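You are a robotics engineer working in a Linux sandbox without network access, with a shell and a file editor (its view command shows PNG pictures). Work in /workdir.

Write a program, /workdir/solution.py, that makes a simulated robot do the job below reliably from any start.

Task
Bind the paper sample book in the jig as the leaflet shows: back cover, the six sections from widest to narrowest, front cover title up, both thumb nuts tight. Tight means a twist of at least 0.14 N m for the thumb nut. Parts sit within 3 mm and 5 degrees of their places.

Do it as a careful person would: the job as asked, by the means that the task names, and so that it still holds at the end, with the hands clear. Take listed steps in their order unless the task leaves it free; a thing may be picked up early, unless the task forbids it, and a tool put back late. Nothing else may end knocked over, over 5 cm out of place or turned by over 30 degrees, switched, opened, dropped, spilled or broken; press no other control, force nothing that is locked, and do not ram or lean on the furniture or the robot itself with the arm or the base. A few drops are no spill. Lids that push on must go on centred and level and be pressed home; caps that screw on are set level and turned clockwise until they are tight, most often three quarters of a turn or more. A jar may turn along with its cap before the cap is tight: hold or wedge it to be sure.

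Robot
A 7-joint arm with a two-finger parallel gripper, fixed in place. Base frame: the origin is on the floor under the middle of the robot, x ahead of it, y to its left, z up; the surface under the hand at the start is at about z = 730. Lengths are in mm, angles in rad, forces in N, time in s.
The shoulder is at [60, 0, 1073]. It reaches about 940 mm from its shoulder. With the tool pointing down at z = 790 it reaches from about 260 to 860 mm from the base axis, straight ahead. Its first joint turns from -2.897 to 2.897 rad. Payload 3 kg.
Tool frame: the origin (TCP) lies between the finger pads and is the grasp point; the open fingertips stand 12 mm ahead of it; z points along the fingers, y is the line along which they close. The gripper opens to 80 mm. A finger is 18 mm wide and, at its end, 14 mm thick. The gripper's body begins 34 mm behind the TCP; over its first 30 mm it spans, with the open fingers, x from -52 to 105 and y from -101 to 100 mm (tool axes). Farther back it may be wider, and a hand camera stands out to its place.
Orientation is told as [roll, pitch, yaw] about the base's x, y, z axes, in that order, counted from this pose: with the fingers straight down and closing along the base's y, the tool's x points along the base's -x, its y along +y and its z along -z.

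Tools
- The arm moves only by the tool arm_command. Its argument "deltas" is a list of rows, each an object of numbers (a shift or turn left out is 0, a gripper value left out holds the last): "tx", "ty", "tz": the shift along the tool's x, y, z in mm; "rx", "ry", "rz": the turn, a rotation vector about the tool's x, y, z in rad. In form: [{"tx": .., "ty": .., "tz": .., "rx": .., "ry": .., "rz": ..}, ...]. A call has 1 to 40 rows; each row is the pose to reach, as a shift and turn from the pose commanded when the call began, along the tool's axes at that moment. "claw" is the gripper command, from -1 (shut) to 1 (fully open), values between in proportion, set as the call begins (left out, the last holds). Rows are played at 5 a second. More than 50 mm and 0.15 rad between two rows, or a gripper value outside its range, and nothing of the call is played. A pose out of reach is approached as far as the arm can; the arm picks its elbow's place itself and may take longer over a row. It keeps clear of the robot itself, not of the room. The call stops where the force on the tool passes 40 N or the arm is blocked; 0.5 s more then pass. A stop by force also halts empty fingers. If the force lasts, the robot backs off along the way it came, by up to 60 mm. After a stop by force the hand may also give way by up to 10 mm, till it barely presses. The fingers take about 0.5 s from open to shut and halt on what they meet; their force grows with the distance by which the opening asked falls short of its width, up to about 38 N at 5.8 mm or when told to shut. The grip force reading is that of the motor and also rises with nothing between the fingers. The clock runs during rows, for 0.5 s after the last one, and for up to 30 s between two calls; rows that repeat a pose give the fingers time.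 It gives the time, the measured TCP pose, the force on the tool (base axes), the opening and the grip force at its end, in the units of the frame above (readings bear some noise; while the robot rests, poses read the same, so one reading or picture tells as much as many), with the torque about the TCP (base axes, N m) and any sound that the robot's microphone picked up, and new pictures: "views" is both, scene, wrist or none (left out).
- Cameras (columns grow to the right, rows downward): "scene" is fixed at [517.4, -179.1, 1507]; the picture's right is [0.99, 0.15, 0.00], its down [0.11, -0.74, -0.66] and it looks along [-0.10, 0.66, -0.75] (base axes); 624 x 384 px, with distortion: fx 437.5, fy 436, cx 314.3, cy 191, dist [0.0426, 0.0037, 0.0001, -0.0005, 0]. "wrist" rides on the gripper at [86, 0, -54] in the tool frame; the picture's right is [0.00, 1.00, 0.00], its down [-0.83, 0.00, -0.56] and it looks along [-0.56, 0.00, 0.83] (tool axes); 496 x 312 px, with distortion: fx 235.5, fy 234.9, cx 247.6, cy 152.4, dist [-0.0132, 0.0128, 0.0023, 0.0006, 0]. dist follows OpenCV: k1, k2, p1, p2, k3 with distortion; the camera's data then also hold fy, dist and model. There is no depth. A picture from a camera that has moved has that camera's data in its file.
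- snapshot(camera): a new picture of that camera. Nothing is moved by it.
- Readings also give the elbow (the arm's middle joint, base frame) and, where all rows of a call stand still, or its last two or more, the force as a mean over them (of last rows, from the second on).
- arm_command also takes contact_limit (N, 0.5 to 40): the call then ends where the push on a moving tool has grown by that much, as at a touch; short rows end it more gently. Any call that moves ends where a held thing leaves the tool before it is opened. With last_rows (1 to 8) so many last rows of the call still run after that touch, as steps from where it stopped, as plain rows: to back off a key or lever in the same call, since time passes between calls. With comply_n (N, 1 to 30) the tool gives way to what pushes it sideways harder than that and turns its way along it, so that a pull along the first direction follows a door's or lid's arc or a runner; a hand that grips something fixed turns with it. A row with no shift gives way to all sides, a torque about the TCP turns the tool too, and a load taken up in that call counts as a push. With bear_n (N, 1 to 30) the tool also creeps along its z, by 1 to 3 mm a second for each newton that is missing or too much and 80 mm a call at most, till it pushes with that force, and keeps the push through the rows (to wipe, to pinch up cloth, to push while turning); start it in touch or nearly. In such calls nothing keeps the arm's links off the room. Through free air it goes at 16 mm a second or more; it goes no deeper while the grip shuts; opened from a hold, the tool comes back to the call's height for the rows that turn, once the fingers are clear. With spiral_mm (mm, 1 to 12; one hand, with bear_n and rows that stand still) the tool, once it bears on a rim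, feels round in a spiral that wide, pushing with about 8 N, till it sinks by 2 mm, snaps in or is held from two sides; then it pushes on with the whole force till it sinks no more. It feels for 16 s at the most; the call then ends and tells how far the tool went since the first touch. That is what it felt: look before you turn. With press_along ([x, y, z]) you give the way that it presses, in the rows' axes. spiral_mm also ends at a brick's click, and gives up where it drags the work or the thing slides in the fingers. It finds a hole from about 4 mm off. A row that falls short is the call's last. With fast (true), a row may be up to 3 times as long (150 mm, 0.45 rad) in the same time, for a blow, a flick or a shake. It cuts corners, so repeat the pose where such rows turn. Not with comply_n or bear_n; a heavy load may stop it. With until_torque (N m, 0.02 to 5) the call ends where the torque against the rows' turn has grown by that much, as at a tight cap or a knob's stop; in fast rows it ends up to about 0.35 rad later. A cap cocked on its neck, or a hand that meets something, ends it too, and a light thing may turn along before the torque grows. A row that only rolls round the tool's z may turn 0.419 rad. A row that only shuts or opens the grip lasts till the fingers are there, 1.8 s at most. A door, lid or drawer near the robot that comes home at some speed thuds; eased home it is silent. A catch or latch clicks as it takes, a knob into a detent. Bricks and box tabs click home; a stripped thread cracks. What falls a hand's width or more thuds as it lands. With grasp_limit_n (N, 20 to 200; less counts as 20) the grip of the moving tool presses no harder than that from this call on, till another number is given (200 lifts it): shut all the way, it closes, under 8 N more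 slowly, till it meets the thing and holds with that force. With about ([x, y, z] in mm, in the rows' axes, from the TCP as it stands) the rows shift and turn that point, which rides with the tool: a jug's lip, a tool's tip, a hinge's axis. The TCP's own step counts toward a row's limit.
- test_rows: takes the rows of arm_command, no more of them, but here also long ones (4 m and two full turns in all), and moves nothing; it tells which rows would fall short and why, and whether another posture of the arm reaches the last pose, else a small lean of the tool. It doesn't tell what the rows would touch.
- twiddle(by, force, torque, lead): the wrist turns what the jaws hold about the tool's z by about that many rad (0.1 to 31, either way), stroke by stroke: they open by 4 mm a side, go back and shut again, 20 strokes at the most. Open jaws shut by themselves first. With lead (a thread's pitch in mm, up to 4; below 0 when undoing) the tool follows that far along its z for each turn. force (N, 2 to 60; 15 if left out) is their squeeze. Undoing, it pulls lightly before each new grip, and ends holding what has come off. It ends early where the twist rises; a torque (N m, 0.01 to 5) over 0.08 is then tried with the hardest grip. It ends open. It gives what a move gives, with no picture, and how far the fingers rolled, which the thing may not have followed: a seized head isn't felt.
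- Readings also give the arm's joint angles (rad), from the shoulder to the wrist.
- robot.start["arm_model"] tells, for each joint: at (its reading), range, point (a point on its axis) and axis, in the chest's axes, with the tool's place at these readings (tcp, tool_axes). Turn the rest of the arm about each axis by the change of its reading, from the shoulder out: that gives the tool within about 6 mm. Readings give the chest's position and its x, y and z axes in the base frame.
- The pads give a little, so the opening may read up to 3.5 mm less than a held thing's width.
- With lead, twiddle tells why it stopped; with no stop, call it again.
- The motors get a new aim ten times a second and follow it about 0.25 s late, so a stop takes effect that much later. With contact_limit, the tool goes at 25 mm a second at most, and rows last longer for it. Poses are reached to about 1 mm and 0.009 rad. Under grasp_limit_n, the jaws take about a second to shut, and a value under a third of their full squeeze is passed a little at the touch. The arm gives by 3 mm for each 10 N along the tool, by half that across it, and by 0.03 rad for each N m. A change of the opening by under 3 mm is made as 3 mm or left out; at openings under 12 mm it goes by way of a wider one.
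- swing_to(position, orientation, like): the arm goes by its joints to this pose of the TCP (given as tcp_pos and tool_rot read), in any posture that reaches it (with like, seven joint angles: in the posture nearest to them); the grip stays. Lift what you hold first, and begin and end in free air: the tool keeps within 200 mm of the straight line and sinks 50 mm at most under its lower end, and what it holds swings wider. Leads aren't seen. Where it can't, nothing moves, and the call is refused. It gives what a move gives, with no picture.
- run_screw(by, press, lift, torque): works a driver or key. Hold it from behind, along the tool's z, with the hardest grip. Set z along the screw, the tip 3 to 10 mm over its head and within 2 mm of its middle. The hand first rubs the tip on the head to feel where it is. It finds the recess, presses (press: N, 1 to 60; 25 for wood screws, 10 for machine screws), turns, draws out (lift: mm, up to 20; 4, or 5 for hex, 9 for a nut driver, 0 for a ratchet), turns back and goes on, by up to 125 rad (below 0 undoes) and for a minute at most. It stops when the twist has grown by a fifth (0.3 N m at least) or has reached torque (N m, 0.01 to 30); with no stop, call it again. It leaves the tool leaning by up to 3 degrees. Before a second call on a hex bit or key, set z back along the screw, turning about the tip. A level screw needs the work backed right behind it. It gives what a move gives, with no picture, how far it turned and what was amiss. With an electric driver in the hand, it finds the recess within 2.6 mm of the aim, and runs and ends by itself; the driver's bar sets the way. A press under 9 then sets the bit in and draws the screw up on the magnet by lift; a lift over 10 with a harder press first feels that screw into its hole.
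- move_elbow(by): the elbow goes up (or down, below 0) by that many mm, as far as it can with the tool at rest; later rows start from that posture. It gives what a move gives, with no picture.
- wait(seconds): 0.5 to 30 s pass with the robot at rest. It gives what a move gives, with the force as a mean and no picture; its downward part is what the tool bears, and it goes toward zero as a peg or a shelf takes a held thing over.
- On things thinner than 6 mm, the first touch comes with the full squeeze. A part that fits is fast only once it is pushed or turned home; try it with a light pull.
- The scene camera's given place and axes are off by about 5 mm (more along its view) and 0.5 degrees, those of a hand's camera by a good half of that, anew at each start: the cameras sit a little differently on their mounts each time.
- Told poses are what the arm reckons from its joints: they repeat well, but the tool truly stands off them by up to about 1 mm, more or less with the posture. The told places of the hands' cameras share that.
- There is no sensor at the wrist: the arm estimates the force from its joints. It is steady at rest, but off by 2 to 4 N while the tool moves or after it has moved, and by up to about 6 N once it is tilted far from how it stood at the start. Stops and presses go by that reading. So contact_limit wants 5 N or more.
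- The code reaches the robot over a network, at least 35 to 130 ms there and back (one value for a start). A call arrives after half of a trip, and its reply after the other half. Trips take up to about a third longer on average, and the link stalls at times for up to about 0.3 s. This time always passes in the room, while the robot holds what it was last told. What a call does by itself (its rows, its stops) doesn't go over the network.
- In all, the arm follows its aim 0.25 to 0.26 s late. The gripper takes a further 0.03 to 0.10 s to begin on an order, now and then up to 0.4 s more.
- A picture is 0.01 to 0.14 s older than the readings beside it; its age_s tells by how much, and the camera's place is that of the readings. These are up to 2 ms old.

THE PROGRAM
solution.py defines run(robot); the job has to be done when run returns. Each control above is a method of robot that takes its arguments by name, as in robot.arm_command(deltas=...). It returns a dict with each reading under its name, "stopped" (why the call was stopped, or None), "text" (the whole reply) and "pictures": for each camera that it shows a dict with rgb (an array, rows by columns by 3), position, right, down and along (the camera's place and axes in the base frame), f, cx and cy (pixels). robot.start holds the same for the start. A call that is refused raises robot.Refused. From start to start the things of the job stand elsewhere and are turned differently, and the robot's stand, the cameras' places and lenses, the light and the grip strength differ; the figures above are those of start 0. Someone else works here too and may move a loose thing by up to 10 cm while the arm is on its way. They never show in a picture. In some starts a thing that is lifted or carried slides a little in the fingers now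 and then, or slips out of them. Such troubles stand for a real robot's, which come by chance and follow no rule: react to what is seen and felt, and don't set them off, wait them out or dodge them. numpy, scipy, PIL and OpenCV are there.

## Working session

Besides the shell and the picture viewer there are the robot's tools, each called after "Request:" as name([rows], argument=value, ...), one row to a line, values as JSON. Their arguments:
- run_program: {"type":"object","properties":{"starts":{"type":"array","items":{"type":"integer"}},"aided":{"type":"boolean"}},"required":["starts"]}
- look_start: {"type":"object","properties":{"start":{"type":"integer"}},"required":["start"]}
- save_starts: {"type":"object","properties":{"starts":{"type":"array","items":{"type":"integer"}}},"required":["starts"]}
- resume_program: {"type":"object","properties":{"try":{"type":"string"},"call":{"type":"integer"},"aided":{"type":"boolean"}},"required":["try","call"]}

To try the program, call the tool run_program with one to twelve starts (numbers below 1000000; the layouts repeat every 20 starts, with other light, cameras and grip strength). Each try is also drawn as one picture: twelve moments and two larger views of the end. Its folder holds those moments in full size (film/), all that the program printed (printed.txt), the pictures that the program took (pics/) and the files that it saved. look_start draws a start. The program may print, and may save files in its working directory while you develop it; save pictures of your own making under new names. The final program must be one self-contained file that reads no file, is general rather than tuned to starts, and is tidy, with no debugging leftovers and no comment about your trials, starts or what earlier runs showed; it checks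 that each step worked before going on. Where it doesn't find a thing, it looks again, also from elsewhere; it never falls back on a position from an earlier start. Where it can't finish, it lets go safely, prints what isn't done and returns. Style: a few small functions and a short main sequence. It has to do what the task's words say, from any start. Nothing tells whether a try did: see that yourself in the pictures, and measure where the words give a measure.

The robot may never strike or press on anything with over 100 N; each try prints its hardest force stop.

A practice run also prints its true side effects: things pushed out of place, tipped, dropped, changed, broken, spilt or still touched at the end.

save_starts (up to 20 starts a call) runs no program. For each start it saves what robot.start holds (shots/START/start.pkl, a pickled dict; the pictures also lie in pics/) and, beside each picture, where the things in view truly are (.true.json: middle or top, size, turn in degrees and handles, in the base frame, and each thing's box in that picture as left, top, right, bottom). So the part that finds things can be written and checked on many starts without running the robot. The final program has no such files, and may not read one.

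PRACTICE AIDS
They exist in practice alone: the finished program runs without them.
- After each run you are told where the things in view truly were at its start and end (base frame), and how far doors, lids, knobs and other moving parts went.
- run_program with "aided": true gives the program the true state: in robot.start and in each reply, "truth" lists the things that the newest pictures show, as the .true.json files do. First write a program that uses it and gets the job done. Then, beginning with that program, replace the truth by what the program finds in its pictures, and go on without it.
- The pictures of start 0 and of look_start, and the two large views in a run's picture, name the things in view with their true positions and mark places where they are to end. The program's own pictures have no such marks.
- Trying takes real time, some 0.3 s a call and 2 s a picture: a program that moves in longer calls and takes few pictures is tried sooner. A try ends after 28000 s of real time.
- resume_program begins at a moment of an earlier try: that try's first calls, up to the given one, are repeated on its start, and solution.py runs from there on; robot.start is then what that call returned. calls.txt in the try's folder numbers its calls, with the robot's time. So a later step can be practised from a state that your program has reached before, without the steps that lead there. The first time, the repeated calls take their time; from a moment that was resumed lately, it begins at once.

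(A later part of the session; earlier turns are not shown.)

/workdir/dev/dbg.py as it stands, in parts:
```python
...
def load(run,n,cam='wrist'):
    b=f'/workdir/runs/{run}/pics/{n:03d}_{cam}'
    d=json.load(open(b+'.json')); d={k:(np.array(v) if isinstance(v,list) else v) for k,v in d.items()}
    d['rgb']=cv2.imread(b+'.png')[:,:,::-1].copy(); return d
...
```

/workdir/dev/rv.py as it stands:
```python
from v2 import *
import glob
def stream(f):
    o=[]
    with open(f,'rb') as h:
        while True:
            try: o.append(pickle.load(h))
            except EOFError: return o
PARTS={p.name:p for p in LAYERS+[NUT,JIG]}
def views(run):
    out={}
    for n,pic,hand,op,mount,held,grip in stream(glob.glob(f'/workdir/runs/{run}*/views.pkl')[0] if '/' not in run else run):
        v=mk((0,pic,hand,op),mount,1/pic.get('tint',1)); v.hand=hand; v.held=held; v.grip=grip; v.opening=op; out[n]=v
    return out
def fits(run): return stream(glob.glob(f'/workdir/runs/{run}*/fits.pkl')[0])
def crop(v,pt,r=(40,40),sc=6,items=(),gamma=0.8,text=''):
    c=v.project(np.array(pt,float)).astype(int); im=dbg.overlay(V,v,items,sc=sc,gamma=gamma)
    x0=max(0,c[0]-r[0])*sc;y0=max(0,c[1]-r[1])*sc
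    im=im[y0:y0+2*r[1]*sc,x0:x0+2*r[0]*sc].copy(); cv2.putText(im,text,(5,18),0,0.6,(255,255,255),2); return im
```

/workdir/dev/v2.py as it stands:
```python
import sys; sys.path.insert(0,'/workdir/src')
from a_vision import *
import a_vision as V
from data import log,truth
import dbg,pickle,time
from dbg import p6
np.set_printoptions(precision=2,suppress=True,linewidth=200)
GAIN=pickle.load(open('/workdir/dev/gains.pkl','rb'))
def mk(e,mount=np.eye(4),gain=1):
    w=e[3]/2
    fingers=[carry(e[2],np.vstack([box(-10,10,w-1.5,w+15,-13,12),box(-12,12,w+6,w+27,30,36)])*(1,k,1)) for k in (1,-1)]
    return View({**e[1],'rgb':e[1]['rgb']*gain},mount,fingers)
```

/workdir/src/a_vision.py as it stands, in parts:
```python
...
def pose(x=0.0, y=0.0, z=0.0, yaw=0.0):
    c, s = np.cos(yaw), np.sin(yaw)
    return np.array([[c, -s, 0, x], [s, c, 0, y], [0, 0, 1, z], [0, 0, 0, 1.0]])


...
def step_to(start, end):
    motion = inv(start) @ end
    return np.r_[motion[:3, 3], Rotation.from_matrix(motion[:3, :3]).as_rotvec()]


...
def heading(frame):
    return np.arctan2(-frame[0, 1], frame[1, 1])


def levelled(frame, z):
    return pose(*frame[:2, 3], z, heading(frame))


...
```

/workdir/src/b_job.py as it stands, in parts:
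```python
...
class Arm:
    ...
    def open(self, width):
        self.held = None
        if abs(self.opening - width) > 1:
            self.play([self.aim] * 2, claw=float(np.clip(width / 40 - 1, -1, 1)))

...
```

```bash
cd /workdir/runs; f() { sed -n '/fasten -40/,$p' 012_start$1/trace.txt | grep -v "EXTRA\|TEXT\|jaws are shut\|recognise thumb nut False" | sed 's/stopped in row.*\(\[[0-9.]*, [0-9.]*, [0-9.]*\] \[\)/\1/' | cut -c1-170; }; f 1 | head -64; echo ======; f 3 | head -75
```

```text
[348 466s 26.8m] fasten -40.0
[348 466s 26.8m] take thumb nut 0.0
[348 466s 26.8m] find thumb nut
[350 469s 26.9m]   recognise thumb nut [484.66 423.88 739.20 r-0.00 p0.00 y0.00]
[354 475s 27.3m]   fit thumb nut [485.69 423.78 739.12 r0.00 p0.00 y-45.05] d [ 0.8   0.66 -0.08  0.    0.    0.  ] [0.82 1.  ]
[356 479s 27.4m]   -> lower 14 2 left -0.4 z 753.5
[357 480s 27.6m]   -> close_on thumb nut 18.5 [-0.18 0.02 -14.38 r0.00 p-0.11 y179.84]
[360 486s 28.1m] align posts
[361 486s 28.1m]     TRUE thumb nut (442.0, 597.0, 818.0) -130.0 0
[361 486s 28.1m]   fit thumb nut [440.29 597.56 810.62 r0.29 p-0.36 y-130.08] d [ 0.03 -2.06 -1.1   0.17 -0.25  0.  ] [0.92 1.  ]
[361 486s 28.1m]   fit posts [441.37 595.63 743.97 r0.00 p0.00 y-129.90] d [ 0.73 -0.2  -0.03  0.    0.   -0.  ] [1.]
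[364 488s 28.3m]     TRUE thumb nut (443.0, 595.0, 807.0) -130.0 1
[364 488s 28.3m]   fit thumb nut [442.29 595.97 799.46 r0.06 p0.46 y-129.68] d [-0.52  0.4  -0.57 -0.    0.2   0.  ] [0.79 1.  ]
[364 488s 28.3m]   fit posts [441.53 595.26 744.00 r-0.00 p0.00 y-129.90] d [ 0.18  0.37 -0.   -0.    0.   -0.  ] [0.83]
[371 493s 28.8m]     TRUE thumb nut (260.0, 644.0, 745.0) -52.0 0
[371 493s 28.8m]   fit thumb nut [441.92 595.37 799.98 r0.11 p0.36 y-130.14] d [-0.38 -0.31 -0.18  0.05  0.35 -0.  ] [0.8 1. ]
[371 493s 28.8m]   fit posts [441.41 595.62 744.01 r0.00 p-0.00 y-129.90] d [-0.19 -0.33  0.01  0.   -0.    0.  ] [0.83]
[378 498s 29.3m]   fit thumb nut [441.51 595.76 799.70 r-0.14 p0.08 y-129.68] d [-0.35 -0.11  0.02  0.04  0.12 -0.  ] [0.73 1.  ]
[378 498s 29.3m]   fit posts [441.38 595.87 744.01 r0.00 p-0.00 y-129.90] d [-0.18 -0.18  0.01  0.   -0.    0.  ] [0.83]
[378 498s 29.3m]   -> align posts grip [1.04 2.10 -16.21 r0.26 p0.31 y179.85]
[379 502s 29.8m] STOP arm_command [443.0, 593.8, 811.2] [-0.3, -0.7, 1.4] 18.5
[380 504s 30.3m] STOP arm_command [443.1, 593.9, 811.2] [-0.3, -0.7, 1.5] 18.5
[380 504s 30.3m]   -> lower 10 0.5 left 5.3 z 811.2
[381 506s 30.4m] align posts
[382 506s 30.5m]     TRUE thumb nut (441.0, 594.0, 815.0) -130.0 0
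[382 506s 30.5m]   fit thumb nut [440.65 596.12 806.38 r0.29 p-0.17 y-130.13] d [-0.19 -0.05 -0.1   0.03  0.04 -0.  ] [0.8 1. ]
[382 506s 30.5m]   fit posts [441.34 595.97 744.00 r0.00 p0.00 y-129.90] d [-0.05 -0.09 -0.    0.    0.    0.  ] [1.]
[385 508s 30.6m]   fit thumb nut [441.44 596.01 799.85 r-0.08 p0.21 y-129.79] d [-0.15 -0.08  0.14  0.04  0.09 -0.  ] [0.87 1.  ]
[385 508s 30.6m]   fit posts [441.46 596.19 744.01 r0.00 p-0.00 y-129.90] d [-0.25 -0.05  0.01  0.   -0.    0.  ] [0.83]
[385 508s 30.6m]   -> align posts grip [1.38 2.23 -16.16 r0.32 p0.44 y179.85]
[386 512s 31.3m] STOP arm_command [442.6, 593.7, 811.3] [-1.9, -0.3, 1.4] 18.5
[387 514s 31.7m] STOP arm_command [442.7, 593.8, 811.3] [-1.7, -0.3, 1.5] 18.5
[387 514s 31.7m]   -> lower 10 0.5 left 5.3 z 811.3
[388 515s 31.8m] align posts
[389 515s 31.9m]   fit thumb nut [440.93 595.44 807.01 r-0.07 p0.14 y-129.79] d [ 0.34  0.01 -0.23  0.01 -0.06 -0.  ] [0.73 1.  ]
[389 515s 31.9m]   fit posts [441.46 596.19 744.00 r0.00 p0.00 y-129.90] d [ 0. -0. -0.  0.  0. -0.] [1.]
[392 517s 32.0m]   fit thumb nut [441.94 596.37 799.87 r-0.05 p0.18 y-130.14] d [-0.43  0.31 -0.05  0.01  0.1  -0.  ] [0.87 1.  ]
[392 517s 32.0m]   fit posts [441.73 596.37 744.01 r-0.00 p-0.00 y-129.90] d [-0.31  0.09  0.01 -0.   -0.   -0.  ] [0.83]
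[392 517s 32.0m]   -> align posts grip [1.47 1.91 -16.44 r0.35 p0.47 y179.85]
[393 521s 32.6m] STOP arm_command [443.2, 594.1, 811.1] [-1.3, 0.6, 1.0] 18.5
[394 524s 33.1m] STOP arm_command [443.2, 594.1, 811.1] [-1.3, 0.6, 1.2] 18.5
[394 524s 33.1m]   -> lower 10 0.5 left 4.8 z 811.1
[395 543s 34.9m] STOP twiddle the grip shut on nothing [442.8, 595.2, 809.1] [-1.3, -0.5, 0.0] 0.0
[417 568s 36.2m] let_go
[422 575s 36.5m]     TRUE thumb nut (559.0, 538.0, 740.0) -33.0 90
[422 575s 36.5m]   fit jig [400.46 577.71 743.91 r0.00 p0.00 y-130.22] d [ 0.78 -0.15 -0.09  0.    0.   -0.11] [1.]
[422 575s 36.5m]   fit thumb nut [441.49 595.44 788.42 r-0.00 p0.00 y-130.00] d [-0.01  0.1   0.42 -0.    0.   -0.  ] [0.2  0.17]
[422 575s 36.5m] take thumb nut 1.0
[422 575s 36.5m] find thumb nut
[428 582s 36.8m] overview 0.0
[430 584s 36.9m]   -> overview 0.0 [567.69 652.59 730.00 r0.00 p0.00 y-40.06]
[432 588s 37.0m]   recognise thumb nut [258.20 641.98 739.17 r-0.00 p0.00 y-0.00]
[437 597s 37.3m]   fit thumb nut [259.08 643.46 739.01 r0.00 p0.00 y42.84] d [ 1.65  0.48 -0.16  0.    0.    0.  ] [0.86 1.  ]
[440 601s 37.5m]   -> lower 14 2 left -0.8 z 752.8
[441 603s 37.6m]   -> close_on thumb nut 19.0 [0.00 -0.75 -13.89 r0.23 p0.29 y-179.87]
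[445 612s 38.3m] align posts
[446 612s 38.3m]     TRUE thumb nut (442.0, 597.0, 819.0) 133.0 0
[446 612s 38.3m]   fit thumb nut [439.90 597.96 811.39 r-0.00 p0.11 y-130.09] d [-0.44 -2.43 -0.93  0.17 -0.07  0.  ] [0.77 1.  ]
[446 612s 38.3m]   fit posts [441.92 595.98 744.02 r0.00 p-0.00 y-130.01] d [-0.7   0.08  0.02  0.   -0.   -0.  ] [1.]
[452 616s 38.7m]     TRUE thumb nut (443.0, 595.0, 807.0) 133.0 0
[452 616s 38.7m]   fit thumb nut [442.04 596.72 799.59 r0.16 p0.41 y-130.09] d [-0.67 -0.41 -0.49  0.05  0.3   0.  ] [0.75 1.  ]
[452 616s 38.7m]   fit posts [441.45 596.39 744.00 r0.00 p-0.00 y-130.01] d [-0.01 -0.62  0.    0.   -0.   -0.  ] [0.83]
[459 621s 39.1m]   fit thumb nut [441.63 597.07 799.57 r-0.12 p0.19 y-130.09] d [-0.8   0.16 -0.32  0.01  0.29  0.  ] [0.87 1.  ]
[459 621s 39.1m]   fit posts [441.52 596.60 744.01 r0.00 p-0.00 y-130.01] d [-0.2  -0.08  0.01  0.   -0.   -0.  ] [0.83]
======
[393 456s 29.2m] fasten -40.0
[393 456s 29.2m] take thumb nut 0.0
[393 456s 29.2m] find thumb nut
[395 458s 29.4m]   recognise thumb nut [533.36 314.91 739.19 r-0.00 p0.01 y0.01]
[399 464s 29.6m]   fit thumb nut [533.34 315.89 739.21 r-0.00 p0.00 y-56.37] d [-0.82  0.53  0.02 -0.    0.   -0.  ] [0.93 1.  ]
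[401 467s 29.8m]   -> lower 14 2 left 0.1 z 753.9
[402 468s 29.9m]   -> close_on thumb nut 19.3 [0.41 0.56 -14.69 r-0.23 p-0.11 y179.82]
[405 473s 30.3m] align posts
[406 473s 30.4m]     TRUE thumb nut (481.0, 454.0, 818.0) -117.0 0
[406 473s 30.4m]   fit thumb nut [481.98 453.82 811.66 r-0.26 p-0.17 y-130.39] d [-0.8   1.67  0.05 -0.14 -0.23 -0.  ] [0.71 1.  ]
[406 473s 30.4m]   fit posts [479.95 456.02 744.04 r0.00 p-0.00 y-130.01] d [-1.32 -0.89  0.04  0.   -0.    0.  ] [0.95]
[408 474s 30.5m]     TRUE thumb nut (478.0, 456.0, 806.0) -117.0 0
[408 474s 30.5m]   fit thumb nut [480.43 456.37 799.64 r-0.00 p0.39 y-129.88] d [-0.45  0.2  -0.64 -0.03  0.22  0.  ] [1. 1.]
[408 474s 30.5m]   fit posts [479.87 455.45 743.99 r-0.00 p0.00 y-130.01] d [ 0.49  0.3  -0.01 -0.    0.   -0.  ] [0.83]
[415 479s 30.9m]     TRUE thumb nut (316.0, 572.0, 745.0) -37.0 0
[415 479s 30.9m]   fit thumb nut [480.31 455.96 799.87 r0.35 p0.09 y-129.88] d [-0.52  0.14 -0.07 -0.05 -0.01 -0.  ] [1. 1.]
[415 479s 30.9m]   fit posts [480.35 455.76 744.02 r-0.00 p-0.00 y-130.01] d [-0.54  0.17  0.02 -0.   -0.    0.  ] [0.83]
[415 479s 30.9m]   -> align posts grip [2.17 -1.45 -15.36 r-0.45 p-0.14 y179.82]
[416 484s 31.8m] STOP arm_command [477.7, 455.0, 808.5] [1.5, -0.5, -1.0] 18.7
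[417 486s 32.2m] STOP arm_command [477.7, 455.0, 808.5] [1.5, -0.6, -0.8] 18.7
[417 486s 32.2m]   -> lower 10 0.5 left 3.3 z 808.5
[425 647s 55.3m] STOP twiddle the twist at the wrist rose to the torque asked for [479.6, 456.2, 803.6] [2.1, 0.6, 0.6] 30.1
[429 650s 55.4m]     TRUE front cover (449.0, 430.0, 786.0) -130.0 0
[429 650s 55.4m]     TRUE thumb nut (480.0, 456.0, 794.0) -148.0 0
[429 650s 55.4m]   fit jig [438.38 437.63 744.03 r-0.00 p-0.00 y-130.00] d [-0.26 -0.48  0.03 -0.   -0.   -0.14] [0.92]
[429 650s 55.4m]   fit thumb nut [479.81 454.84 788.76 r-0.00 p-0.00 y-130.15] d [-0.12  0.15  0.76 -0.   -0.    0.  ] [0.83 1.  ]
[429 650s 55.4m] fasten 40.0
[429 650s 55.4m] take thumb nut 0.0
[429 650s 55.4m] find thumb nut
[433 655s 55.7m]   recognise thumb nut [315.90 570.98 739.21 r-0.00 p0.00 y0.00]
[437 660s 56.0m]   fit thumb nut [315.19 571.80 739.21 r-0.00 p-0.00 y-24.14] d [-0.98  0.46 -0.   -0.   -0.   -0.  ] [0.86 1.  ]
[440 665s 56.2m]   -> lower 14 2 left 0.1 z 754.4
[441 666s 56.3m]   -> close_on thumb nut 19.3 [0.09 -0.16 -14.69 r0.28 p0.17 y-179.93]
[444 672s 56.8m] align posts
[445 672s 56.8m]     TRUE thumb nut (427.0, 392.0, 819.0) -143.0 0
[445 672s 56.8m]   fit thumb nut [429.56 393.30 812.39 r-0.13 p0.77 y-130.20] d [-1.1   1.12 -0.01 -0.12  0.77 -0.  ] [0.93 1.  ]
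[445 672s 56.8m]   fit posts [430.41 394.06 744.05 r-0.00 p-0.00 y-130.15] d [-1.81  1.58  0.05 -0.   -0.    0.  ] [1.]
[452 677s 57.2m]     TRUE thumb nut (428.0, 393.0, 807.0) -143.0 1
[452 677s 57.2m]   fit thumb nut [430.49 393.91 799.78 r0.07 p-0.48 y-129.91] d [ 0.41  0.38 -0.31 -0.09 -0.33 -0.  ] [0.87 1.  ]
[452 677s 57.2m]   fit posts [429.99 393.80 743.99 r0.00 p0.00 y-130.15] d [ 0.47 -0.15 -0.01  0.    0.    0.  ] [0.83]
[459 682s 57.6m]   fit thumb nut [429.86 394.36 799.99 r-0.19 p-0.16 y-130.31] d [-0.55 -0.01  0.21 -0.04 -0.14 -0.  ] [1. 1.]
[459 682s 57.6m]   fit posts [430.27 394.80 744.03 r0.00 p-0.00 y-130.15] d [-0.95 -0.44  0.03  0.   -0.    0.  ] [0.58]
[466 687s 57.9m]   fit thumb nut [430.06 394.17 799.88 r-0.19 p0.10 y-130.31] d [ 0.21 -0.11 -0.11 -0.05  0.2  -0.  ] [0.87 1.  ]
[466 687s 57.9m]   fit posts [430.12 394.30 743.99 r-0.00 p0.00 y-130.15] d [ 0.48  0.21 -0.01 -0.    0.    0.  ] [0.83]
[466 687s 57.9m]   -> align posts grip [1.12 -1.53 -14.90 r-0.01 p0.68 y-179.92]
[467 691s 58.1m] STOP arm_command [428.6, 395.3, 807.8] [2.0, 1.4, 1.9] 18.7
[468 693s 58.5m] STOP arm_command [428.4, 395.4, 807.7] [2.4, 1.5, 2.0] 18.7
[468 693s 58.5m]   -> lower 10 0.5 left 2.9 z 807.7
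[475 855s 77.4m] STOP twiddle the twist at the wrist rose to the torque asked for [428.5, 395.6, 804.7] [1.3, 0.5, 0.2] 30.1
[479 858s 77.5m]     TRUE thumb nut (428.0, 395.0, 794.0) -149.0 0
[479 858s 77.5m]     TRUE thumb nut (480.0, 456.0, 794.0) -149.0 0
[479 858s 77.5m]   fit jig [438.69 437.24 744.11 r-0.00 p-0.02 y-129.84] d [ 0.1   0.48  0.11 -0.   -0.02  0.17] [0.99]
[479 858s 77.5m]   fit thumb nut [428.45 393.71 790.12 r0.00 p-0.00 y-129.99] d [-0.31 -0.28  2.12  0.   -0.   -0.  ] [0.68 1.  ]
[479 858s 77.5m] take thumb nut 1.0
[479 858s 77.5m] find thumb nut
[487 870s 77.9m] overview 0.0
[489 873s 78.0m]   -> overview 0.0 [547.83 593.72 730.00 r0.00 p0.00 y-45.71]
[497 880s 78.3m] overview 0.5
[499 884s 78.4m]   -> overview 0.5 [547.83 593.72 730.00 r0.00 p0.00 y-45.71]
[501 888s 78.5m] overview -0.5
[504 891s 78.6m]   -> overview -0.5 [547.83 593.72 730.00 r0.00 p0.00 y-45.71]
[507 895s 78.8m] let_go
```

```bash
cd /workdir/runs; f() { sed -n '/fasten -40/,$p' 012_start$1/trace.txt | grep -v "EXTRA\|TEXT\|jaws are shut\|recognise thumb nut False" | sed 's/stopped in row.*\(\[[0-9.]*, [0-9.]*, [0-9.]*\] \[\)/\1/' | cut -c1-170; }; f 4; echo =====; grep -A14 "holds pink" 012_start2/trace.txt | head -22 | cut -c1-170; echo; grep -B12 -A3 "won't go in" 012_start4/trace.txt | cut -c1-170; grep -B8 "has moved" 012_start1/trace.txt | head -12| cut -c1-170; grep -h "TEXT.*spiral\|TEXT.*felt\|TEXT.*sank" */trace.txt | head
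```

```text
[449 554s 34.5m] fasten -40.0
[449 554s 34.5m] take thumb nut 0.0
[449 554s 34.5m] find thumb nut
[451 558s 34.7m]   recognise thumb nut [416.68 458.70 730.27 r-0.00 p-0.00 y0.00]
[455 565s 35.0m]   fit thumb nut [417.88 458.25 730.22 r0.00 p0.00 y-37.87] d [ 1.22  0.38 -0.05  0.    0.   -0.  ] [0.32 0.5 ]
[455 565s 35.0m]   !! in take the thumb nut can't be seen where it should be
[455 565s 35.0m] let_go
[460 570s 35.3m]   fit jig [315.63 572.22 744.04 r-0.00 p0.01 y-45.03] d [-0.69 -0.33  0.04 -0.    0.01 -0.01] [0.88]
[460 570s 35.3m]   fit thumb nut [301.60 614.79 788.37 r0.00 p-0.00 y-44.95] d [-0.03 -0.07  0.37  0.   -0.   -0.  ] [0.17 0.25]
[460 570s 35.3m] take thumb nut 1.0
[460 570s 35.3m] find thumb nut
[462 574s 35.5m]   recognise thumb nut [416.52 459.03 730.28 r-0.00 p0.00 y0.00]
[467 582s 35.9m]   fit thumb nut [415.57 458.23 730.34 r0.00 p-0.00 y22.16] d [-1.17 -0.38  0.06  0.   -0.   -0.  ] [0.21 0.79]
[467 582s 35.9m]   !! in take the thumb nut can't be seen where it should be
[467 582s 35.9m] let_go
[472 589s 36.2m]   fit jig [316.20 571.77 744.08 r-0.00 p-0.01 y-45.00] d [ 0.72  0.08  0.08 -0.   -0.01  0.03] [0.88]
[472 589s 36.2m]   fit thumb nut [302.16 614.34 788.25 r0.00 p-0.00 y-44.92] d [-0.02 -0.05  0.25  0.   -0.   -0.  ] [0.2  0.21]
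[472 589s 36.2m] take thumb nut 2.1
[472 589s 36.2m] find thumb nut
[474 592s 36.4m]   recognise thumb nut [412.02 453.39 739.21 r-0.00 p-0.00 y0.00]
[478 597s 36.6m]   fit thumb nut [411.71 453.74 739.18 r0.00 p-0.01 y82.17] d [ 0.3   0.36 -0.03  0.   -0.01 -0.  ] [0.96 1.  ]
[480 601s 36.8m]   -> lower 14 2 left -0.6 z 753.4
[481 603s 36.9m]   -> close_on thumb nut 19.2 [0.60 0.33 -14.32 r0.29 p-0.41 y0.01]
[484 610s 37.2m] align posts
[485 610s 37.2m]     TRUE thumb nut (303.0, 614.0, 818.0) -177.0 0
[485 610s 37.2m]   fit thumb nut [303.29 611.68 812.03 r0.08 p-0.34 y-44.97] d [ 2.16 -1.77  0.46  0.08 -0.5   0.  ] [0.79 1.  ]
[485 610s 37.2m]   fit posts [303.51 612.86 744.06 r0.00 p0.00 y-44.92] d [ 1.98 -0.15  0.06  0.    0.   -0.  ] [1.]
[488 612s 37.3m]     TRUE thumb nut (303.0, 615.0, 806.0) -177.0 1
[488 612s 37.3m]   fit thumb nut [303.30 613.06 799.93 r-0.15 p0.21 y-45.02] d [-0.   -0.09 -0.08  0.    0.09 -0.  ] [0.8 1. ]
[488 612s 37.3m]   fit posts [303.59 612.58 744.01 r0.00 p0.00 y-44.92] d [ 0.25 -0.15  0.01  0.    0.   -0.  ] [0.83]
[495 617s 37.8m]     TRUE thumb nut (200.0, 669.0, 745.0) -43.0 0
[495 617s 37.8m]   fit thumb nut [303.26 612.85 799.94 r-0.05 p-0.15 y-44.96] d [ 0.01  0.    0.21 -0.01 -0.25 -0.  ] [0.79 1.  ]
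[495 617s 37.8m]   fit posts [304.06 612.14 744.02 r-0.00 p0.00 y-44.92] d [ 0.64  0.02  0.02 -0.    0.   -0.  ] [0.83]
[497 618s 37.9m]   fit thumb nut [304.13 612.14 800.09 r-0.05 p-0.08 y-45.08] d [-0.14 -0.02 -0.36  0.    0.07 -0.  ] [0.8 1. ]
[497 618s 37.9m]   fit posts [303.90 612.57 743.99 r-0.00 p-0.00 y-44.92] d [-0.42  0.19 -0.01 -0.   -0.   -0.  ] [1.]
[499 619s 38.0m]   fit thumb nut [304.31 612.56 799.72 r-0.20 p-0.16 y-45.08] d [ 0.5   0.31 -0.08 -0.04  0.04 -0.  ] [0.79 1.  ]
[499 619s 38.0m]   fit posts [303.97 612.55 744.01 r-0.00 p0.00 y-44.92] d [ 0.06  0.04  0.01 -0.    0.   -0.  ] [0.83]
[499 619s 38.0m]   -> align posts grip [3.13 -1.23 -14.15 r0.32 p-0.96 y0.01]
[500 624s 38.8m] STOP arm_command [303.2, 616.1, 808.3] [0.7, -0.3, 1.4] 19.2
[501 627s 39.3m] STOP arm_command [303.3, 616.1, 808.3] [0.8, -0.2, 1.3] 19.2
[501 627s 39.3m]   -> lower 10 0.5 left 4.4 z 808.3
[509 794s 63.1m] STOP twiddle the twist at the wrist rose to the torque asked for [304.0, 613.7, 803.3] [-0.4, 0.5, -0.1] 30.5
[513 799s 63.3m]     TRUE thumb nut (305.0, 615.0, 794.0) 173.0 0
[513 799s 63.3m]   fit jig [316.62 571.84 744.10 r-0.00 p-0.01 y-45.03] d [ 0.25  0.35  0.1  -0.   -0.01 -0.02] [0.94]
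[513 799s 63.3m]   fit thumb nut [303.04 614.80 787.79 r-0.00 p0.00 y-44.95] d [ 0.02  0.52 -0.21 -0.    0.    0.  ] [0.83 1.  ]
[513 799s 63.3m] fasten 40.0
[513 799s 63.3m] take thumb nut 0.0
[513 799s 63.3m] find thumb nut
[517 804s 63.7m]   recognise thumb nut [199.02 668.44 739.27 r-0.00 p0.00 y-0.01]
[521 812s 64.1m]   fit thumb nut [198.38 668.25 739.24 r-0.00 p0.01 y-11.75] d [-0.59 -0.31 -0.03 -0.    0.01  0.  ] [0.86 1.  ]
[523 815s 64.3m]   -> lower 14 2 left -0.5 z 753.2
[524 817s 64.4m]   -> close_on thumb nut 18.6 [-0.13 0.61 -13.86 r0.11 p-0.05 y-179.68]
[527 821s 64.8m] align posts
[528 821s 64.8m]     TRUE thumb nut (362.0, 558.0, 818.0) -79.0 0
[528 821s 64.8m]   fit thumb nut [358.76 558.66 811.49 r0.14 p0.92 y-44.58] d [-1.27 -0.71 -0.64  0.02  0.97  0.  ] [1. 1.]
[528 821s 64.8m]   fit posts [359.28 558.12 744.01 r-0.00 p-0.00 y-44.94] d [-0.14  0.13  0.01 -0.   -0.    0.  ] [1.]
[532 824s 65.2m]     TRUE thumb nut (363.0, 557.0, 807.0) -79.0 2
[532 824s 65.2m]   fit thumb nut [359.77 558.19 800.75 r-0.13 p-0.51 y-45.10] d [-0.09  0.5   0.08 -0.03 -0.   -0.  ] [0.86 1.  ]
[532 824s 65.2m]   fit posts [359.25 558.63 744.01 r-0.00 p-0.00 y-44.95] d [-0.39  0.34  0.01 -0.   -0.   -0.  ] [0.83]
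[537 828s 65.5m]   fit thumb nut [358.75 558.37 800.33 r-0.02 p-0.15 y-44.75] d [ 0.01 -0.38 -0.13  0.05  0.02 -0.  ] [0.93 1.  ]
[537 828s 65.5m]   fit posts [359.12 558.16 743.99 r0.00 p0.00 y-44.94] d [ 0.25 -0.43 -0.01  0.    0.    0.  ] [0.83]
[537 828s 65.5m]   -> align posts grip [1.21 1.21 -14.55 r0.16 p0.94 y-179.68]
[538 832s 66.3m] STOP arm_command [360.1, 559.1, 808.2] [-1.0, 0.6, 1.0] 18.6
[539 834s 66.8m] STOP arm_command [360.2, 559.2, 808.2] [-1.1, 1.0, 2.6] 18.6
[539 834s 66.8m]   -> lower 10 0.5 left 3.3 z 808.2
[549 1008s 84.6m] STOP twiddle the twist at the wrist rose to the torque asked for [360.2, 558.2, 804.9] [0.6, 1.4, -0.3] 30.6
[553 1014s 84.8m]     TRUE thumb nut (360.0, 559.0, 794.0) -98.0 0
[553 1014s 84.8m]     TRUE thumb nut (304.0, 615.0, 794.0) 173.0 0
[553 1014s 84.8m]   fit jig [316.03 571.73 744.03 r-0.00 p0.01 y-45.03] d [-0.34 -0.5   0.03 -0.    0.01 -0.  ] [0.93]
[553 1014s 84.8m]   fit thumb nut [359.09 557.88 787.52 r-0.00 p0.00 y-44.95] d [ 0.24  0.33 -0.48 -0.    0.    0.  ] [0.82 0.96]
=====
[270 352s 20.7m] holds pink section
[274 355s 20.9m]     TRUE pink paper section (501.0, 544.0, 775.0) -44.0 0
[274 355s 20.9m]   fit jig [497.55 537.38 743.88 r0.00 p0.00 y-44.96] d [ 0.84 -0.24 -0.12  0.    0.    0.05] [0.95]
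[274 355s 20.9m]   fit pink section [502.05 544.67 769.85 r-0.17 p-0.30 y-44.45] d [-1.97 -0.66 -2.15 -0.17 -0.3   0.51] [0.99 0.71]
[274 355s 20.9m]   -> holds pink section False seat [-0.50 -0.13 0.00 r0.00 p0.00 y0.18]
[274 355s 20.9m] lay pink section
[274 355s 20.9m] take pink section
[274 355s 20.9m] find pink section
[276 360s 21.1m]   recognise pink section False
[278 361s 21.2m]   recognise pink section False
[280 363s 21.3m]   recognise pink section False
[280 363s 21.3m] overview 0.0
[282 365s 21.4m]   -> overview 0.0 [624.64 667.72 730.00 r0.00 p0.00 y-44.48]
[284 368s 21.5m]   recognise pink section False
[286 370s 21.6m]   recognise pink section False
[288 372s 21.7m]   recognise pink section False
[288 372s 21.7m] overview 0.5
[290 375s 21.9m]   -> overview 0.5 [624.64 667.72 730.00 r0.00 p0.00 y-44.48]
[290 375s 21.9m] overview -0.5

[78 86s 5.0m]   fit jig [317.46 572.47 744.03 r-0.01 p-0.01 y-44.96] d [-0.02  1.56  0.03 -0.01 -0.01  0.1 ] [0.79]
[85 92s 5.3m]     TRUE back cover (319.0, 574.0, 777.0) -45.0 0
[85 92s 5.3m]   fit back cover [317.51 572.77 751.60 r0.03 p-0.13 y-45.02] d [-0.14 -0.23  0.33 -0.12  0.04  0.03] [0.94 0.89]
[85 92s 5.3m]   fit jig [317.35 572.71 743.86 r-0.00 p0.00 y-44.95] d [-0.25  0.09 -0.14 -0.    0.    0.02] [0.8]
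[85 92s 5.3m]   -> align jig grip [-0.19 1.54 -10.20 r-0.20 p-0.65 y-179.83]
[85 92s 5.3m] sink 748.0 744.0
[86 94s 5.5m] STOP arm_command stopped in row 7: the force on the tool changed by as much as was asked; the commanded pose now lies on the ro [318.0, 573.5, 759.3] [-1.6,
[87 96s 5.6m] STOP arm_command stopped in row 4: the force on the tool changed by as much as was asked; the commanded pose now lies on the ro [317.9, 573.4, 758.8] [-1.9,
[87 96s 5.6m]   -> lower 5.3 left 2.3 z 758.8
[88 96s 5.6m]     TRUE back cover (318.0, 573.0, 774.0) -45.0 0
[88 96s 5.6m]   fit back cover [317.13 572.45 748.30 r-0.05 p-0.11 y-44.98] d [ 0.03  0.31 -0.3   0.03  0.03  0.04] [0.94 0.86]
[88 96s 5.6m]   -> sink 748.0 744.0 False
[89 97s 5.6m]   !! in lay the back cover won't go in
[89 97s 5.6m] let_go
[93 105s 5.9m]   -> lower 12 left 0.0 z 760.9
[94 106s 5.9m] holds back cover
[167 219s 12.6m]   -> holds green section True seat [0.06 -0.06 0.00 r0.00 p0.00 y0.21]
[167 219s 12.6m] lay yellow section
[167 219s 12.6m] take yellow section
[167 219s 12.6m] find yellow section
[169 221s 12.7m]   recognise yellow section [139.61 680.76 739.10 r-0.03 p0.03 y-50.92]
[169 221s 12.7m]   recognise red section [193.61 713.76 748.57 r-0.00 p-0.07 y-52.95]
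[169 221s 12.7m] draw yellow section 9
[174 230s 13.1m]   fit yellow section [136.48 671.39 739.62 r-0.02 p0.05 y-51.13] d [ 5.3  -8.34  0.52  0.01  0.02 -0.21] [0.68 0.48]
[174 230s 13.1m]   !! in draw the yellow section has moved
[174 230s 13.1m]   !! in take the yellow section has moved
[174 230s 13.1m]   !! in lay the yellow section has moved
```

```bash
cd /workdir/dev; grep -h "\-> calibrate" ../runs/012*/trace.txt; cat > t.py <<'E'
from rv import *
for s in (1,2,3,4):
    Vs=views(f'012_start{s}'); F=fits(f'012_start{s}')
    rel=np.array([step_to(pose(),inv(v.hand)@v.told) for v in Vs.values()]); print(s,'cam in hand',rel.mean(0),rel[:,:3].std(0),np.abs(rel-rel.mean(0))[:,:3].max(0))
    J=[f for f in F if f[1]=='jig']; j0=levelled(J[0][3],744)
    for f in J[1:]:
        v=Vs[f[0]]; d=step_to(j0,f[3]); 
        if abs(d[5])>1: j0=j0@pose(yaw=np.pi); d=step_to(j0,f[3])
        g=[h for h in F if h[0]==f[0] and h[1]!='jig']
        h=step_to(pose(),inv(j0)@v.hand@pose(yaw=np.pi))
        if s in (1,2) and (not v.held or h[2]<75): print(f[0],'held' if v.held else '    ',f'{g[0][1][:5]}' if g else '','jig',np.r_[d[:3],d[5]*40],f[4],'hand',np.r_[h[:3],h[3:]*100],'grip',step_to(pose(),inv(v.hand)@g[0][3])[:3] if v.held else '')
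E
python3 t.py | cut -c1-170
```

```text
[11 19s 0.9m]   -> calibrate [2.27 -2.55 -1.13 r-0.12 p-0.34 y-0.23]
[11 19s 0.9m]   -> calibrate [-1.05 1.59 -3.31 r0.15 p0.26 y0.06]
[11 18s 0.8m]   -> calibrate [-1.04 2.13 1.22 r0.40 p0.56 y0.36]
[11 19s 0.9m]   -> calibrate [1.49 -2.96 0.61 r-0.21 p0.13 y0.36]
1 cam in hand [-86.56   0.8   54.11   1.88   1.88   0.58] [0.61 0.54 0.23] [1.8  2.21 0.78]
27 held back  jig [-0.   -1.28 -0.11 -0.05] [0.97] hand [ 0.87  0.49 31.6   0.    1.2  -0.33] grip [ -1.93   1.85 -11.34]
34 held back  jig [ 0.16 -1.49 -0.08 -0.05] [0.94] hand [-2.16  0.83 18.4  -0.5   0.3   0.57] grip [ -1.69   2.21 -10.73]
38 held back  jig [ 0.02 -1.47 -0.1  -0.07] [0.93] hand [-1.31  0.75 18.2  -0.    1.    0.57] grip [ -1.46   1.9  -10.93]
45 held back  jig [ 0.15 -1.34 -0.15 -0.07] [0.92] hand [-1.91  0.38 17.7  -0.7   0.4  -0.53] grip [ -1.86   1.99 -10.86]
48 held back  jig [ 0.1  -1.34 -0.21 -0.07] [0.94] hand [-1.75  0.65 18.2  -0.2   1.   -0.33] grip [ -1.76   2.08 -11.08]
55      back  jig [ 0.18 -0.52 -0.13 -0.13] [0.99] hand [ -9.95   8.91 105.2   -0.    -0.2   -0.73] grip 
70 held blue  jig [ 0.23 -1.13 -0.08 -0.05] [1.] hand [-1.61  2.2  65.7   0.3  -0.   -0.03] grip [-1.89  2.12 -9.75]
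80      blue  jig [ 0.22 -0.59 -0.11 -0.14] [0.98] hand [-10.36   9.08 104.6   -0.    -0.2   -0.53] grip 
140 held green jig [ 0.14 -0.76 -0.1  -0.06] [1.] hand [-1.48  4.39 66.1  -0.8   0.   -1.03] grip [ -1.33   1.86 -10.09]
147 held green jig [-0.17 -0.9  -0.08 -0.14] [1.] hand [-1.01  4.91 65.2  -0.4   0.7  -0.13] grip [-1.3   2.41 -9.34]
152 held green jig [ 0.12 -1.08 -0.13 -0.12] [1.] hand [-1.45  4.81 65.   -1.    0.7  -0.33] grip [ -1.28   2.33 -10.18]
157 held green jig [ 0.23 -0.88 -0.1  -0.12] [1.] hand [-1.27  4.44 66.5  -1.    0.7  -0.33] grip [-1.33  2.06 -9.93]
167      green jig [ 0.36 -0.36 -0.09 -0.14] [0.99] hand [-10.12   9.42 105.3    0.3    0.2   -0.33] grip 
180      yello jig [ 0.21 -0.38 -0.07 -0.15] [1.] hand [ -9.7   10.16 105.6    0.7   -0.    -0.13] grip 
201 held yello jig [ 0.13 -0.76 -0.1  -0.17] [1.] hand [-0.48  6.14 65.8  -0.9   1.   -0.32] grip [-0.61  2.12 -9.84]
211      yello jig [ 0.41 -0.37 -0.1  -0.13] [0.93] hand [ -9.88   8.97 105.    -0.5    0.    -0.33] grip 
237 held orang jig [ 0.16 -0.65 -0.11 -0.1 ] [0.99] hand [-0.56  8.42 67.1  -0.7   0.5  -0.33] grip [ -0.92   2.26 -10.42]
247      orang jig [ 0.36 -0.21 -0.06 -0.12] [0.99] hand [ -9.79   9.17 105.8    0.     0.    -0.33] grip 
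278 held pink  jig [ 0.33 -0.69 -0.1  -0.11] [0.97] hand [-0.96 10.3  65.4   0.2   0.5  -0.53] grip [-1.5   2.12 -9.07]
288      pink  jig [ 0.26 -0.27 -0.08 -0.13] [0.99] hand [ -9.96   9.69 105.5   -0.3   -0.2    0.57] grip 
306 held red s jig [ 0.19 -0.88 -0.07 -0.07] [0.98] hand [-0.23 12.87 66.6  -0.4   0.3  -0.03] grip [-0.74  2.25 -9.29]
310 held red s jig [ 0.04 -0.72 -0.1  -0.16] [0.95] hand [-0.35 12.38 65.3  -0.3   0.3   0.07] grip [-0.47  2.17 -9.33]
319      red s jig [ 0.16 -0.21 -0.09 -0.14] [1.] hand [ -9.7    9.38 104.8    0.4   -0.2   -0.03] grip 
339 held front jig [ 0.04 -0.53 -0.09 -0.17] [0.96] hand [-1.78 13.79 66.6   1.1   0.2  -0.03] grip [ -1.23   2.08 -10.57]
341 held front jig [ 0.18 -0.69 -0.08 -0.11] [0.97] hand [-1.08 14.5  66.7   0.9   0.2  -0.13] grip [ -1.3    2.35 -10.52]
348      front jig [ 0.27  0.09 -0.07 -0.14] [1.] hand [ -9.08   9.11 105.3   -0.2   -0.2    0.07] grip 
422      thumb jig [ 1.05 -0.06 -0.09 -0.22] [1.] hand [-10.61  10.31 105.1   -0.3    0.    -0.13] grip 
493      thumb jig [ 0.2  -0.39 -0.09 -0.16] [0.98] hand [ -9.18  10.47 105.2   -0.2    0.3   -0.83] grip 
2 cam in hand [-86.19  -1.05  53.92   1.88   1.88   0.58] [1.01 0.75 0.34] [1.8  2.39 1.34]
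27 held back  jig [-0.62  0.27 -0.29  0.12] [0.81] hand [-0.09  0.46 29.   -0.9   0.5  -0.18] grip [  0.03  -1.13 -11.13]
34 held back  jig [-0.22 -0.05 -1.08  0.05] [0.98] hand [-0.86 -1.17 18.1  -0.7  -0.    0.51] grip [  0.    -1.73 -10.87]
41 held back  jig [ 0.07 -0.11 -1.17  0.05] [0.96] hand [-0.37 -1.81 18.5  -0.9   0.4   0.22] grip [ -0.46  -1.6  -11.11]
48      back  jig [ 1.28  0.09 -0.15  0.06] [0.95] hand [ -9.56   9.65 104.3   -0.4   -0.2    0.31] grip 
67 held blue  jig [ 0.8  -0.15 -0.27  0.08] [0.88] hand [-0.58 -0.6  65.9   0.7  -0.4   0.01] grip [-0.48 -1.61 -9.75]
74 held blue  jig [ 0.66 -0.08 -0.25  0.09] [0.88] hand [-0.44 -1.03 66.    0.4  -0.2   0.21] grip [-0.47 -1.53 -9.88]
84      blue  jig [ 1.3   0.05 -0.12  0.05] [0.93] hand [ -9.99   9.93 104.9    0.2   -0.2    0.21] grip 
139 held green jig [ 0.63 -0.33 -0.25  0.12] [0.92] hand [-0.09  1.02 65.3  -0.5   0.9   0.72] grip [-0.01 -1.55 -9.91]
149      green jig [ 1.41 -0.07 -0.13  0.06] [0.92] hand [ -9.64   9.72 104.8    0.4    0.2    0.21] grip 
169 held yello jig [ 0.59 -0.04 -0.23  0.14] [0.9] hand [ 0.83  2.93 65.   -0.3  -0.    0.21] grip [ 0.21 -1.94 -9.49]
171 held yello jig [ 0.33 -0.17 -0.22  0.11] [0.92] hand [ 0.41  3.07 65.   -1.4   0.7   0.22] grip [ 0.39 -1.82 -9.23]
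181      yello jig [ 0.39  0.24 -0.13  0.05] [0.96] hand [ -9.92   9.72 105.3   -0.19  -0.9    1.11] grip 
201 held orang jig [ 0.5  -0.11 -0.24  0.1 ] [0.88] hand [ 1.19  4.84 66.4   1.1   0.01  1.41] grip [  0.64  -1.63 -10.38]
207 held orang jig [ 0.66  0.09 -0.26  0.14] [0.88] hand [ 0.69  5.19 66.6   1.2  -0.6   0.72] grip [  0.41  -1.79 -10.36]
217      orang jig [ 1.21  0.14 -0.14  0.04] [0.93] hand [ -8.93   9.72 105.3    0.     0.     0.71] grip 
254 held pink  jig [ 1.    0.05 -0.23  0.03] [0.93] hand [ 0.62  8.09 66.1  -0.2  -0.4   0.91] grip [ 0.75 -1.63 -9.98]
259 held pink  jig [ 0.68  0.18 -0.23  0.07] [0.92] hand [ 1.11  7.17 66.3   0.2  -0.1   0.71] grip [  0.41  -1.81 -10.02]
264 held pink  jig [ 0.53  0.29 -0.23  0.  ] [0.92] hand [ 0.83  7.17 65.5   0.5   0.5   0.71] grip [ 0.85 -1.75 -9.74]
274      pink  jig [ 1.38  0.06 -0.12  0.04] [0.95] hand [ -9.78  10.28 105.3   -0.2    0.2   -0.19] grip 
3 cam in hand [-87.06  -0.49  54.1    1.88   1.88   0.58] [0.49 0.65 0.2 ] [1.91 1.81 0.68]
4 cam in hand [-86.29   0.91  54.11   1.88   1.88   0.58] [0.57 0.68 0.22] [1.56 2.34 0.81]
```

```bash
cd /workdir/dev; cat > t.py <<'E'
from rv import *
for s in (1,2,3,4):
    Vs=views(f'012_start{s}'); F=fits(f'012_start{s}')
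    A=[];B=[];C=[];D=[]
    for f in F:
        v=Vs[f[0]]; R=v.hand[:3,:3]
        ts=[t for t in v.picture['truth'] if t['name'].split()[0]=={'jig':'binding'}.get(f[1],f[1].split()[0])]
        if not ts or f[1] not in PARTS: continue
        t=min(ts,key=lambda t:norm(f[3][:2,3]-t['centre'][:2])); c=np.r_[t['centre'][:2],t['foot_top_z'][0] if f[1]!='jig' else 744]
        if v.held==f[1]: A.append(np.r_[(c-v.hand[:3,3])@R,(f[3][:3,3]-v.hand[:3,3])@R,c-f[3][:3,3]])
        elif f[1]=='jig': (B if v.held else C).append(np.r_[(c-f[3][:3,3])@R,c-f[3][:3,3]])
        elif min(f[4])>0.6 and f[3][2,3]<750 and f[2][2,3]>746 and abs(heading(v.hand)-heading(Vs[F[2][0]].hand))>-1: D.append(np.r_[(c-f[3][:3,3])@R,c-f[3][:3,3]])
    print(s,'held: true-in-hand, fit-in-hand, err world',np.mean(A,0),len(A)); print('   jig held err hand/world',np.mean(B,0),'jig look',np.mean(C,0),'lying',np.median(D,0))
    if s==2:
        for n,v in list(Vs.items())[:30]: print(n,step_to(pose(),inv(v.hand)@v.told)[:3],v.hand[:3,3],v.picture.get('age_s'))
print(v.picture.keys())
E
python3 t.py | cut -c1-190
```

```text
1 held: true-in-hand, fit-in-hand, err world [ -0.02   0.27 -10.92  -0.53   2.06 -11.82   1.69  -0.76   0.9 ] 45
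   jig held err hand/world [ 1.06 -1.17  0.1   1.58  0.07  0.1 ] jig look [ 1.23 -0.57  0.13  1.22  0.58  0.13] lying [-1.2  -1.53  1.05  1.84  0.75  1.1 ]
2 held: true-in-hand, fit-in-hand, err world [  0.59   0.12  -8.2    0.24  -1.6  -10.    -1.45  -0.98   1.8 ] 24
   jig held err hand/world [ 0.63  2.    0.32 -1.85 -0.98  0.32] jig look [ 0.85  1.85  0.37 -2.29 -0.67  0.37] lying [ 1.05  1.5   2.03 -2.33 -0.82  1.78]
2 [-85.04  -0.43  53.21] [ 468.7  339.5 1010.4] 0.102
4 [-84.76  -0.64  53.86] [459.7 487.1 890.8] 0.088
6 [-85.25   1.34  53.74] [503.1 532.  834.9] 0.098
9 [-86.86  -1.5   53.57] [487.7 544.3 834.6] 0.096
11 [-87.67   0.78  54.33] [488.6 530.6 834.2] 0.091
14 [-84.44  -0.83  53.98] [ 389.8  406.7 1010.5] 0.071
16 [-85.08  -0.97  54.1 ] [211.8 592.7 889.6] 0.099
20 [-86.54  -1.62  54.12] [226.8 654.6 818.5] 0.093
27 [-86.49  -1.19  53.85] [496.8 538.7 773. ] 0.104
34 [-86.56  -1.61  54.21] [495.1 538.1 762.1] 0.08
41 [-86.97  -1.41  54.06] [495.  537.3 762.5] 0.098
43 [-86.8   -1.48  53.98] [495.2 537.4 756.9] 0.084
48 [-87.02  -1.59  54.03] [496.6 551.9 848.3] 0.089
50 [-84.64  -0.43  53.87] [637.9 331.6 889.6] 0.099
54 [-86.86  -1.51  54.11] [692.2 363.1 817.6] 0.101
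62 [-86.66  -1.19  54.17] [497.6 539.4 822.5] 0.076
67 [-87.12  -1.6   53.84] [495.7 538.3 809.9] 0.092
74 [-87.15  -1.54  53.62] [495.5 537.9 810. ] 0.097
77 [-87.01  -1.54  54.02] [495.2 538.2 794.7] 0.098
84 [-86.87  -1.44  54.02] [496.5 552.4 848.9] 0.096
86 [-85.1   -1.21  53.63] [373.6 691.9 889.9] 0.078
88 [-85.18  -1.19  54.23] [334.2 691.2 889.2] 0.087
90 [-85.31  -1.55  54.25] [278.6 648.7 889.7] 0.083
95 [-87.19   0.29  52.59] [286.7 697.5 814.4] 0.078
105 [-87.39   0.65  52.84] [352.7 744.5 814.7] 0.098
115 [-87.17   0.59  53.06] [406.3 783.7 814.8] 0.075
126 [-85.36  -1.41  54.4 ] [312.9 675.  889.7] 0.103
130 [-86.71  -1.38  53.96] [335.4 732.7 819.1] 0.077
137 [-86.63  -1.49  54.14] [499.  539.7 821.7] 0.1
139 [-86.93  -1.4   53.89] [497.2 539.1 809.3] 0.081
3 held: true-in-hand, fit-in-hand, err world [ -0.37  -0.12 -11.41   0.28  -1.33 -10.39  -1.34   0.28  -1.03] 54
   jig held err hand/world [ 0.14  0.24 -0.21 -0.09  0.26 -0.21] jig look [ 0.69  0.17 -0.21  0.31  0.64 -0.21] lying [-0.32 -0.48 -0.39  0.59  0.7  -0.35]
4 held: true-in-hand, fit-in-hand, err world [  0.03  -0.15 -11.96   0.34   1.03 -10.8    1.01   0.99  -1.16] 58
   jig held err hand/world [ 0.12 -1.45 -0.09  0.94  1.11 -0.09] jig look [-0.1  -1.81 -0.23  1.49  1.22 -0.23] lying [ 0.08 -1.7  -0.78  1.18  1.4  -0.78]
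dict_keys(['position', 'right', 'down', 'along', 'f', 'cx', 'cy', 'fy', 'dist', 'model', 'age_s', 'rgb', 'n', 'tint', 'truth'])
```

```bash
cd /workdir/dev; cat > t.py <<'E'
from rv import *
for s in (1,2,3,4):
    Vs=views(f'012_start{s}'); L=list(Vs.values())
    A=np.vstack([np.c_[v.hand[:3,:3],np.eye(3)] for v in L]); b=np.concatenate([v.told[:3,3]-v.hand[:3,3] for v in L])
    x=np.linalg.lstsq(A,b,rcond=None)[0]; r=(b-A@x).reshape(-1,3); print(s,x,'res',r.std(0),abs(r).max(0))
    m=inv(L[0].hand)@L[0].told; rr=np.array([step_to(m,inv(v.hand)@v.told)[3:]*1000 for v in L]); print('  rot mrad',rr.std(0),abs(rr-rr.mean(0)).max(0))
    if s==2:
        for v,q,w in list(zip(L,r,rr))[:24]: print(v.picture['n'],q,w,v.hand[:3,3],round(heading(v.hand),2))
import pickle
d=pickle.load(open('/workdir/shots/2/start.pkl','rb')); print(d.keys()); print(d['tcp_pos'],d['tool_rot'],d['pictures']['wrist']['position'])
E
python3 t.py | cut -c1-190; grep -n "taken\|snapshot" /workdir/runs/010_start7/calls.txt | head -2
```

```text
1 [-86.18  -0.03  54.19  -1.18   0.1   -0.11] res [0.24 0.23 0.23] [1.05 0.76 0.77]
  rot mrad [1.03 0.93 0.86] [3.29 3.5  2.76]
2 [-86.19   0.    54.28   1.56   0.58  -0.28] res [0.19 0.19 0.21] [0.5  0.48 0.55]
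  rot mrad [1.13 1.01 0.8 ] [2.48 2.64 2.13]
2 [-0.23 -0.02 -0.48] [ 0.  0. -0.] [ 468.7  339.5 1010.4] 0.7
4 [-0.15  0.12 -0.14] [0.65 0.73 1.22] [459.7 487.1 890.8] 0.89
6 [ 0.01 -0.13 -0.26] [1.34 3.83 2.75] [503.1 532.  834.9] -0.68
9 [-0.09  0.17 -0.43] [ 3.82 -0.23  1.6 ] [487.7 544.3 834.6] 2.46
11 [-0.02  0.08  0.33] [2.49 2.41 2.41] [488.6 530.6 834.2] -2.25
14 [0.21 0.26 0.41] [ 1.34  0.61 -0.63] [ 389.8  406.7 1010.5] 0.89
16 [-0.35  0.26  0.1 ] [2.   0.15 1.47] [211.8 592.7 889.6] 1.33
20 [-0.03  0.08  0.13] [ 2.46  0.55 -0.29] [226.8 654.6 818.5] 2.19
27 [-0.5   0.05 -0.17] [ 3.67  1.83 -0.  ] [496.8 538.7 773. ] 2.35
34 [-0.16  0.31  0.2 ] [3.93 0.91 1.76] [495.1 538.1 762.1] 2.36
41 [-0.01 -0.13  0.04] [4.89 0.18 1.26] [495.  537.3 762.5] 2.36
43 [-0.08  0.05 -0.03] [3.26 0.74 2.15] [495.2 537.4 756.9] 2.36
48 [ 0.15 -0.03  0.03] [2.29 1.29 0.33] [496.6 551.9 848.3] 2.36
50 [ 0.   -0.19 -0.13] [1.24 0.93 0.78] [637.9 331.6 889.6] 0.51
54 [ 0.04 -0.11  0.11] [ 4.44 -0.64  1.36] [692.2 363.1 817.6] 2.27
62 [-0.39 -0.06  0.17] [4.06 1.2  0.54] [497.6 539.4 822.5] 2.36
67 [ 0.24 -0.1  -0.15] [2.98 1.73 0.84] [495.7 538.3 809.9] 2.36
74 [ 0.22 -0.16 -0.37] [2.07 2.14 1.17] [495.5 537.9 810. ] 2.36
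77 [ 0.12 -0.06  0.03] [1.96 1.61 0.98] [495.2 538.2 794.7] 2.36
84 [-0.06 -0.04  0.03] [2.12 0.76 0.49] [496.5 552.4 848.9] 2.36
86 [ 0.   -0.08 -0.38] [0.97 0.8  0.48] [373.6 691.9 889.9] 1.14
88 [-0.08 -0.08  0.23] [1.27 0.24 0.8 ] [334.2 691.2 889.2] 1.19
90 [ 0.2  -0.24  0.26] [0.45 0.13 0.52] [278.6 648.7 889.7] 1.25
95 [ 0.05  0.24 -0.55] [2.5  3.86 2.32] [286.7 697.5 814.4] -2.51
3 [-86.17  -0.    53.93  -0.11  -1.27   0.13] res [0.22 0.18 0.17] [0.82 0.55 0.49]
  rot mrad [0.8  0.83 0.81] [2.54 2.87 2.96]
4 [-86.19   0.04  54.27  -0.91  -0.81  -0.19] res [0.19 0.19 0.19] [0.68 0.53 0.51]
  rot mrad [1.35 1.24 1.37] [4.5  4.36 4.01]
dict_keys(['stopped', 'text', 'time', 'tcp_pos', 'tool_rot', 'force', 'wrist_torque', 'gripper_width', 'grip_force', 'joint angles', 'elbow', 'chest position', 'chest axes', 'pictures', 'arm
[365.7, 319.1, 1061.6] [0.0, 0.0, 0.0] [ 281.   319.5 1115.4]
2:2 2.7 s snapshot
3:3 2.8 s snapshot
```

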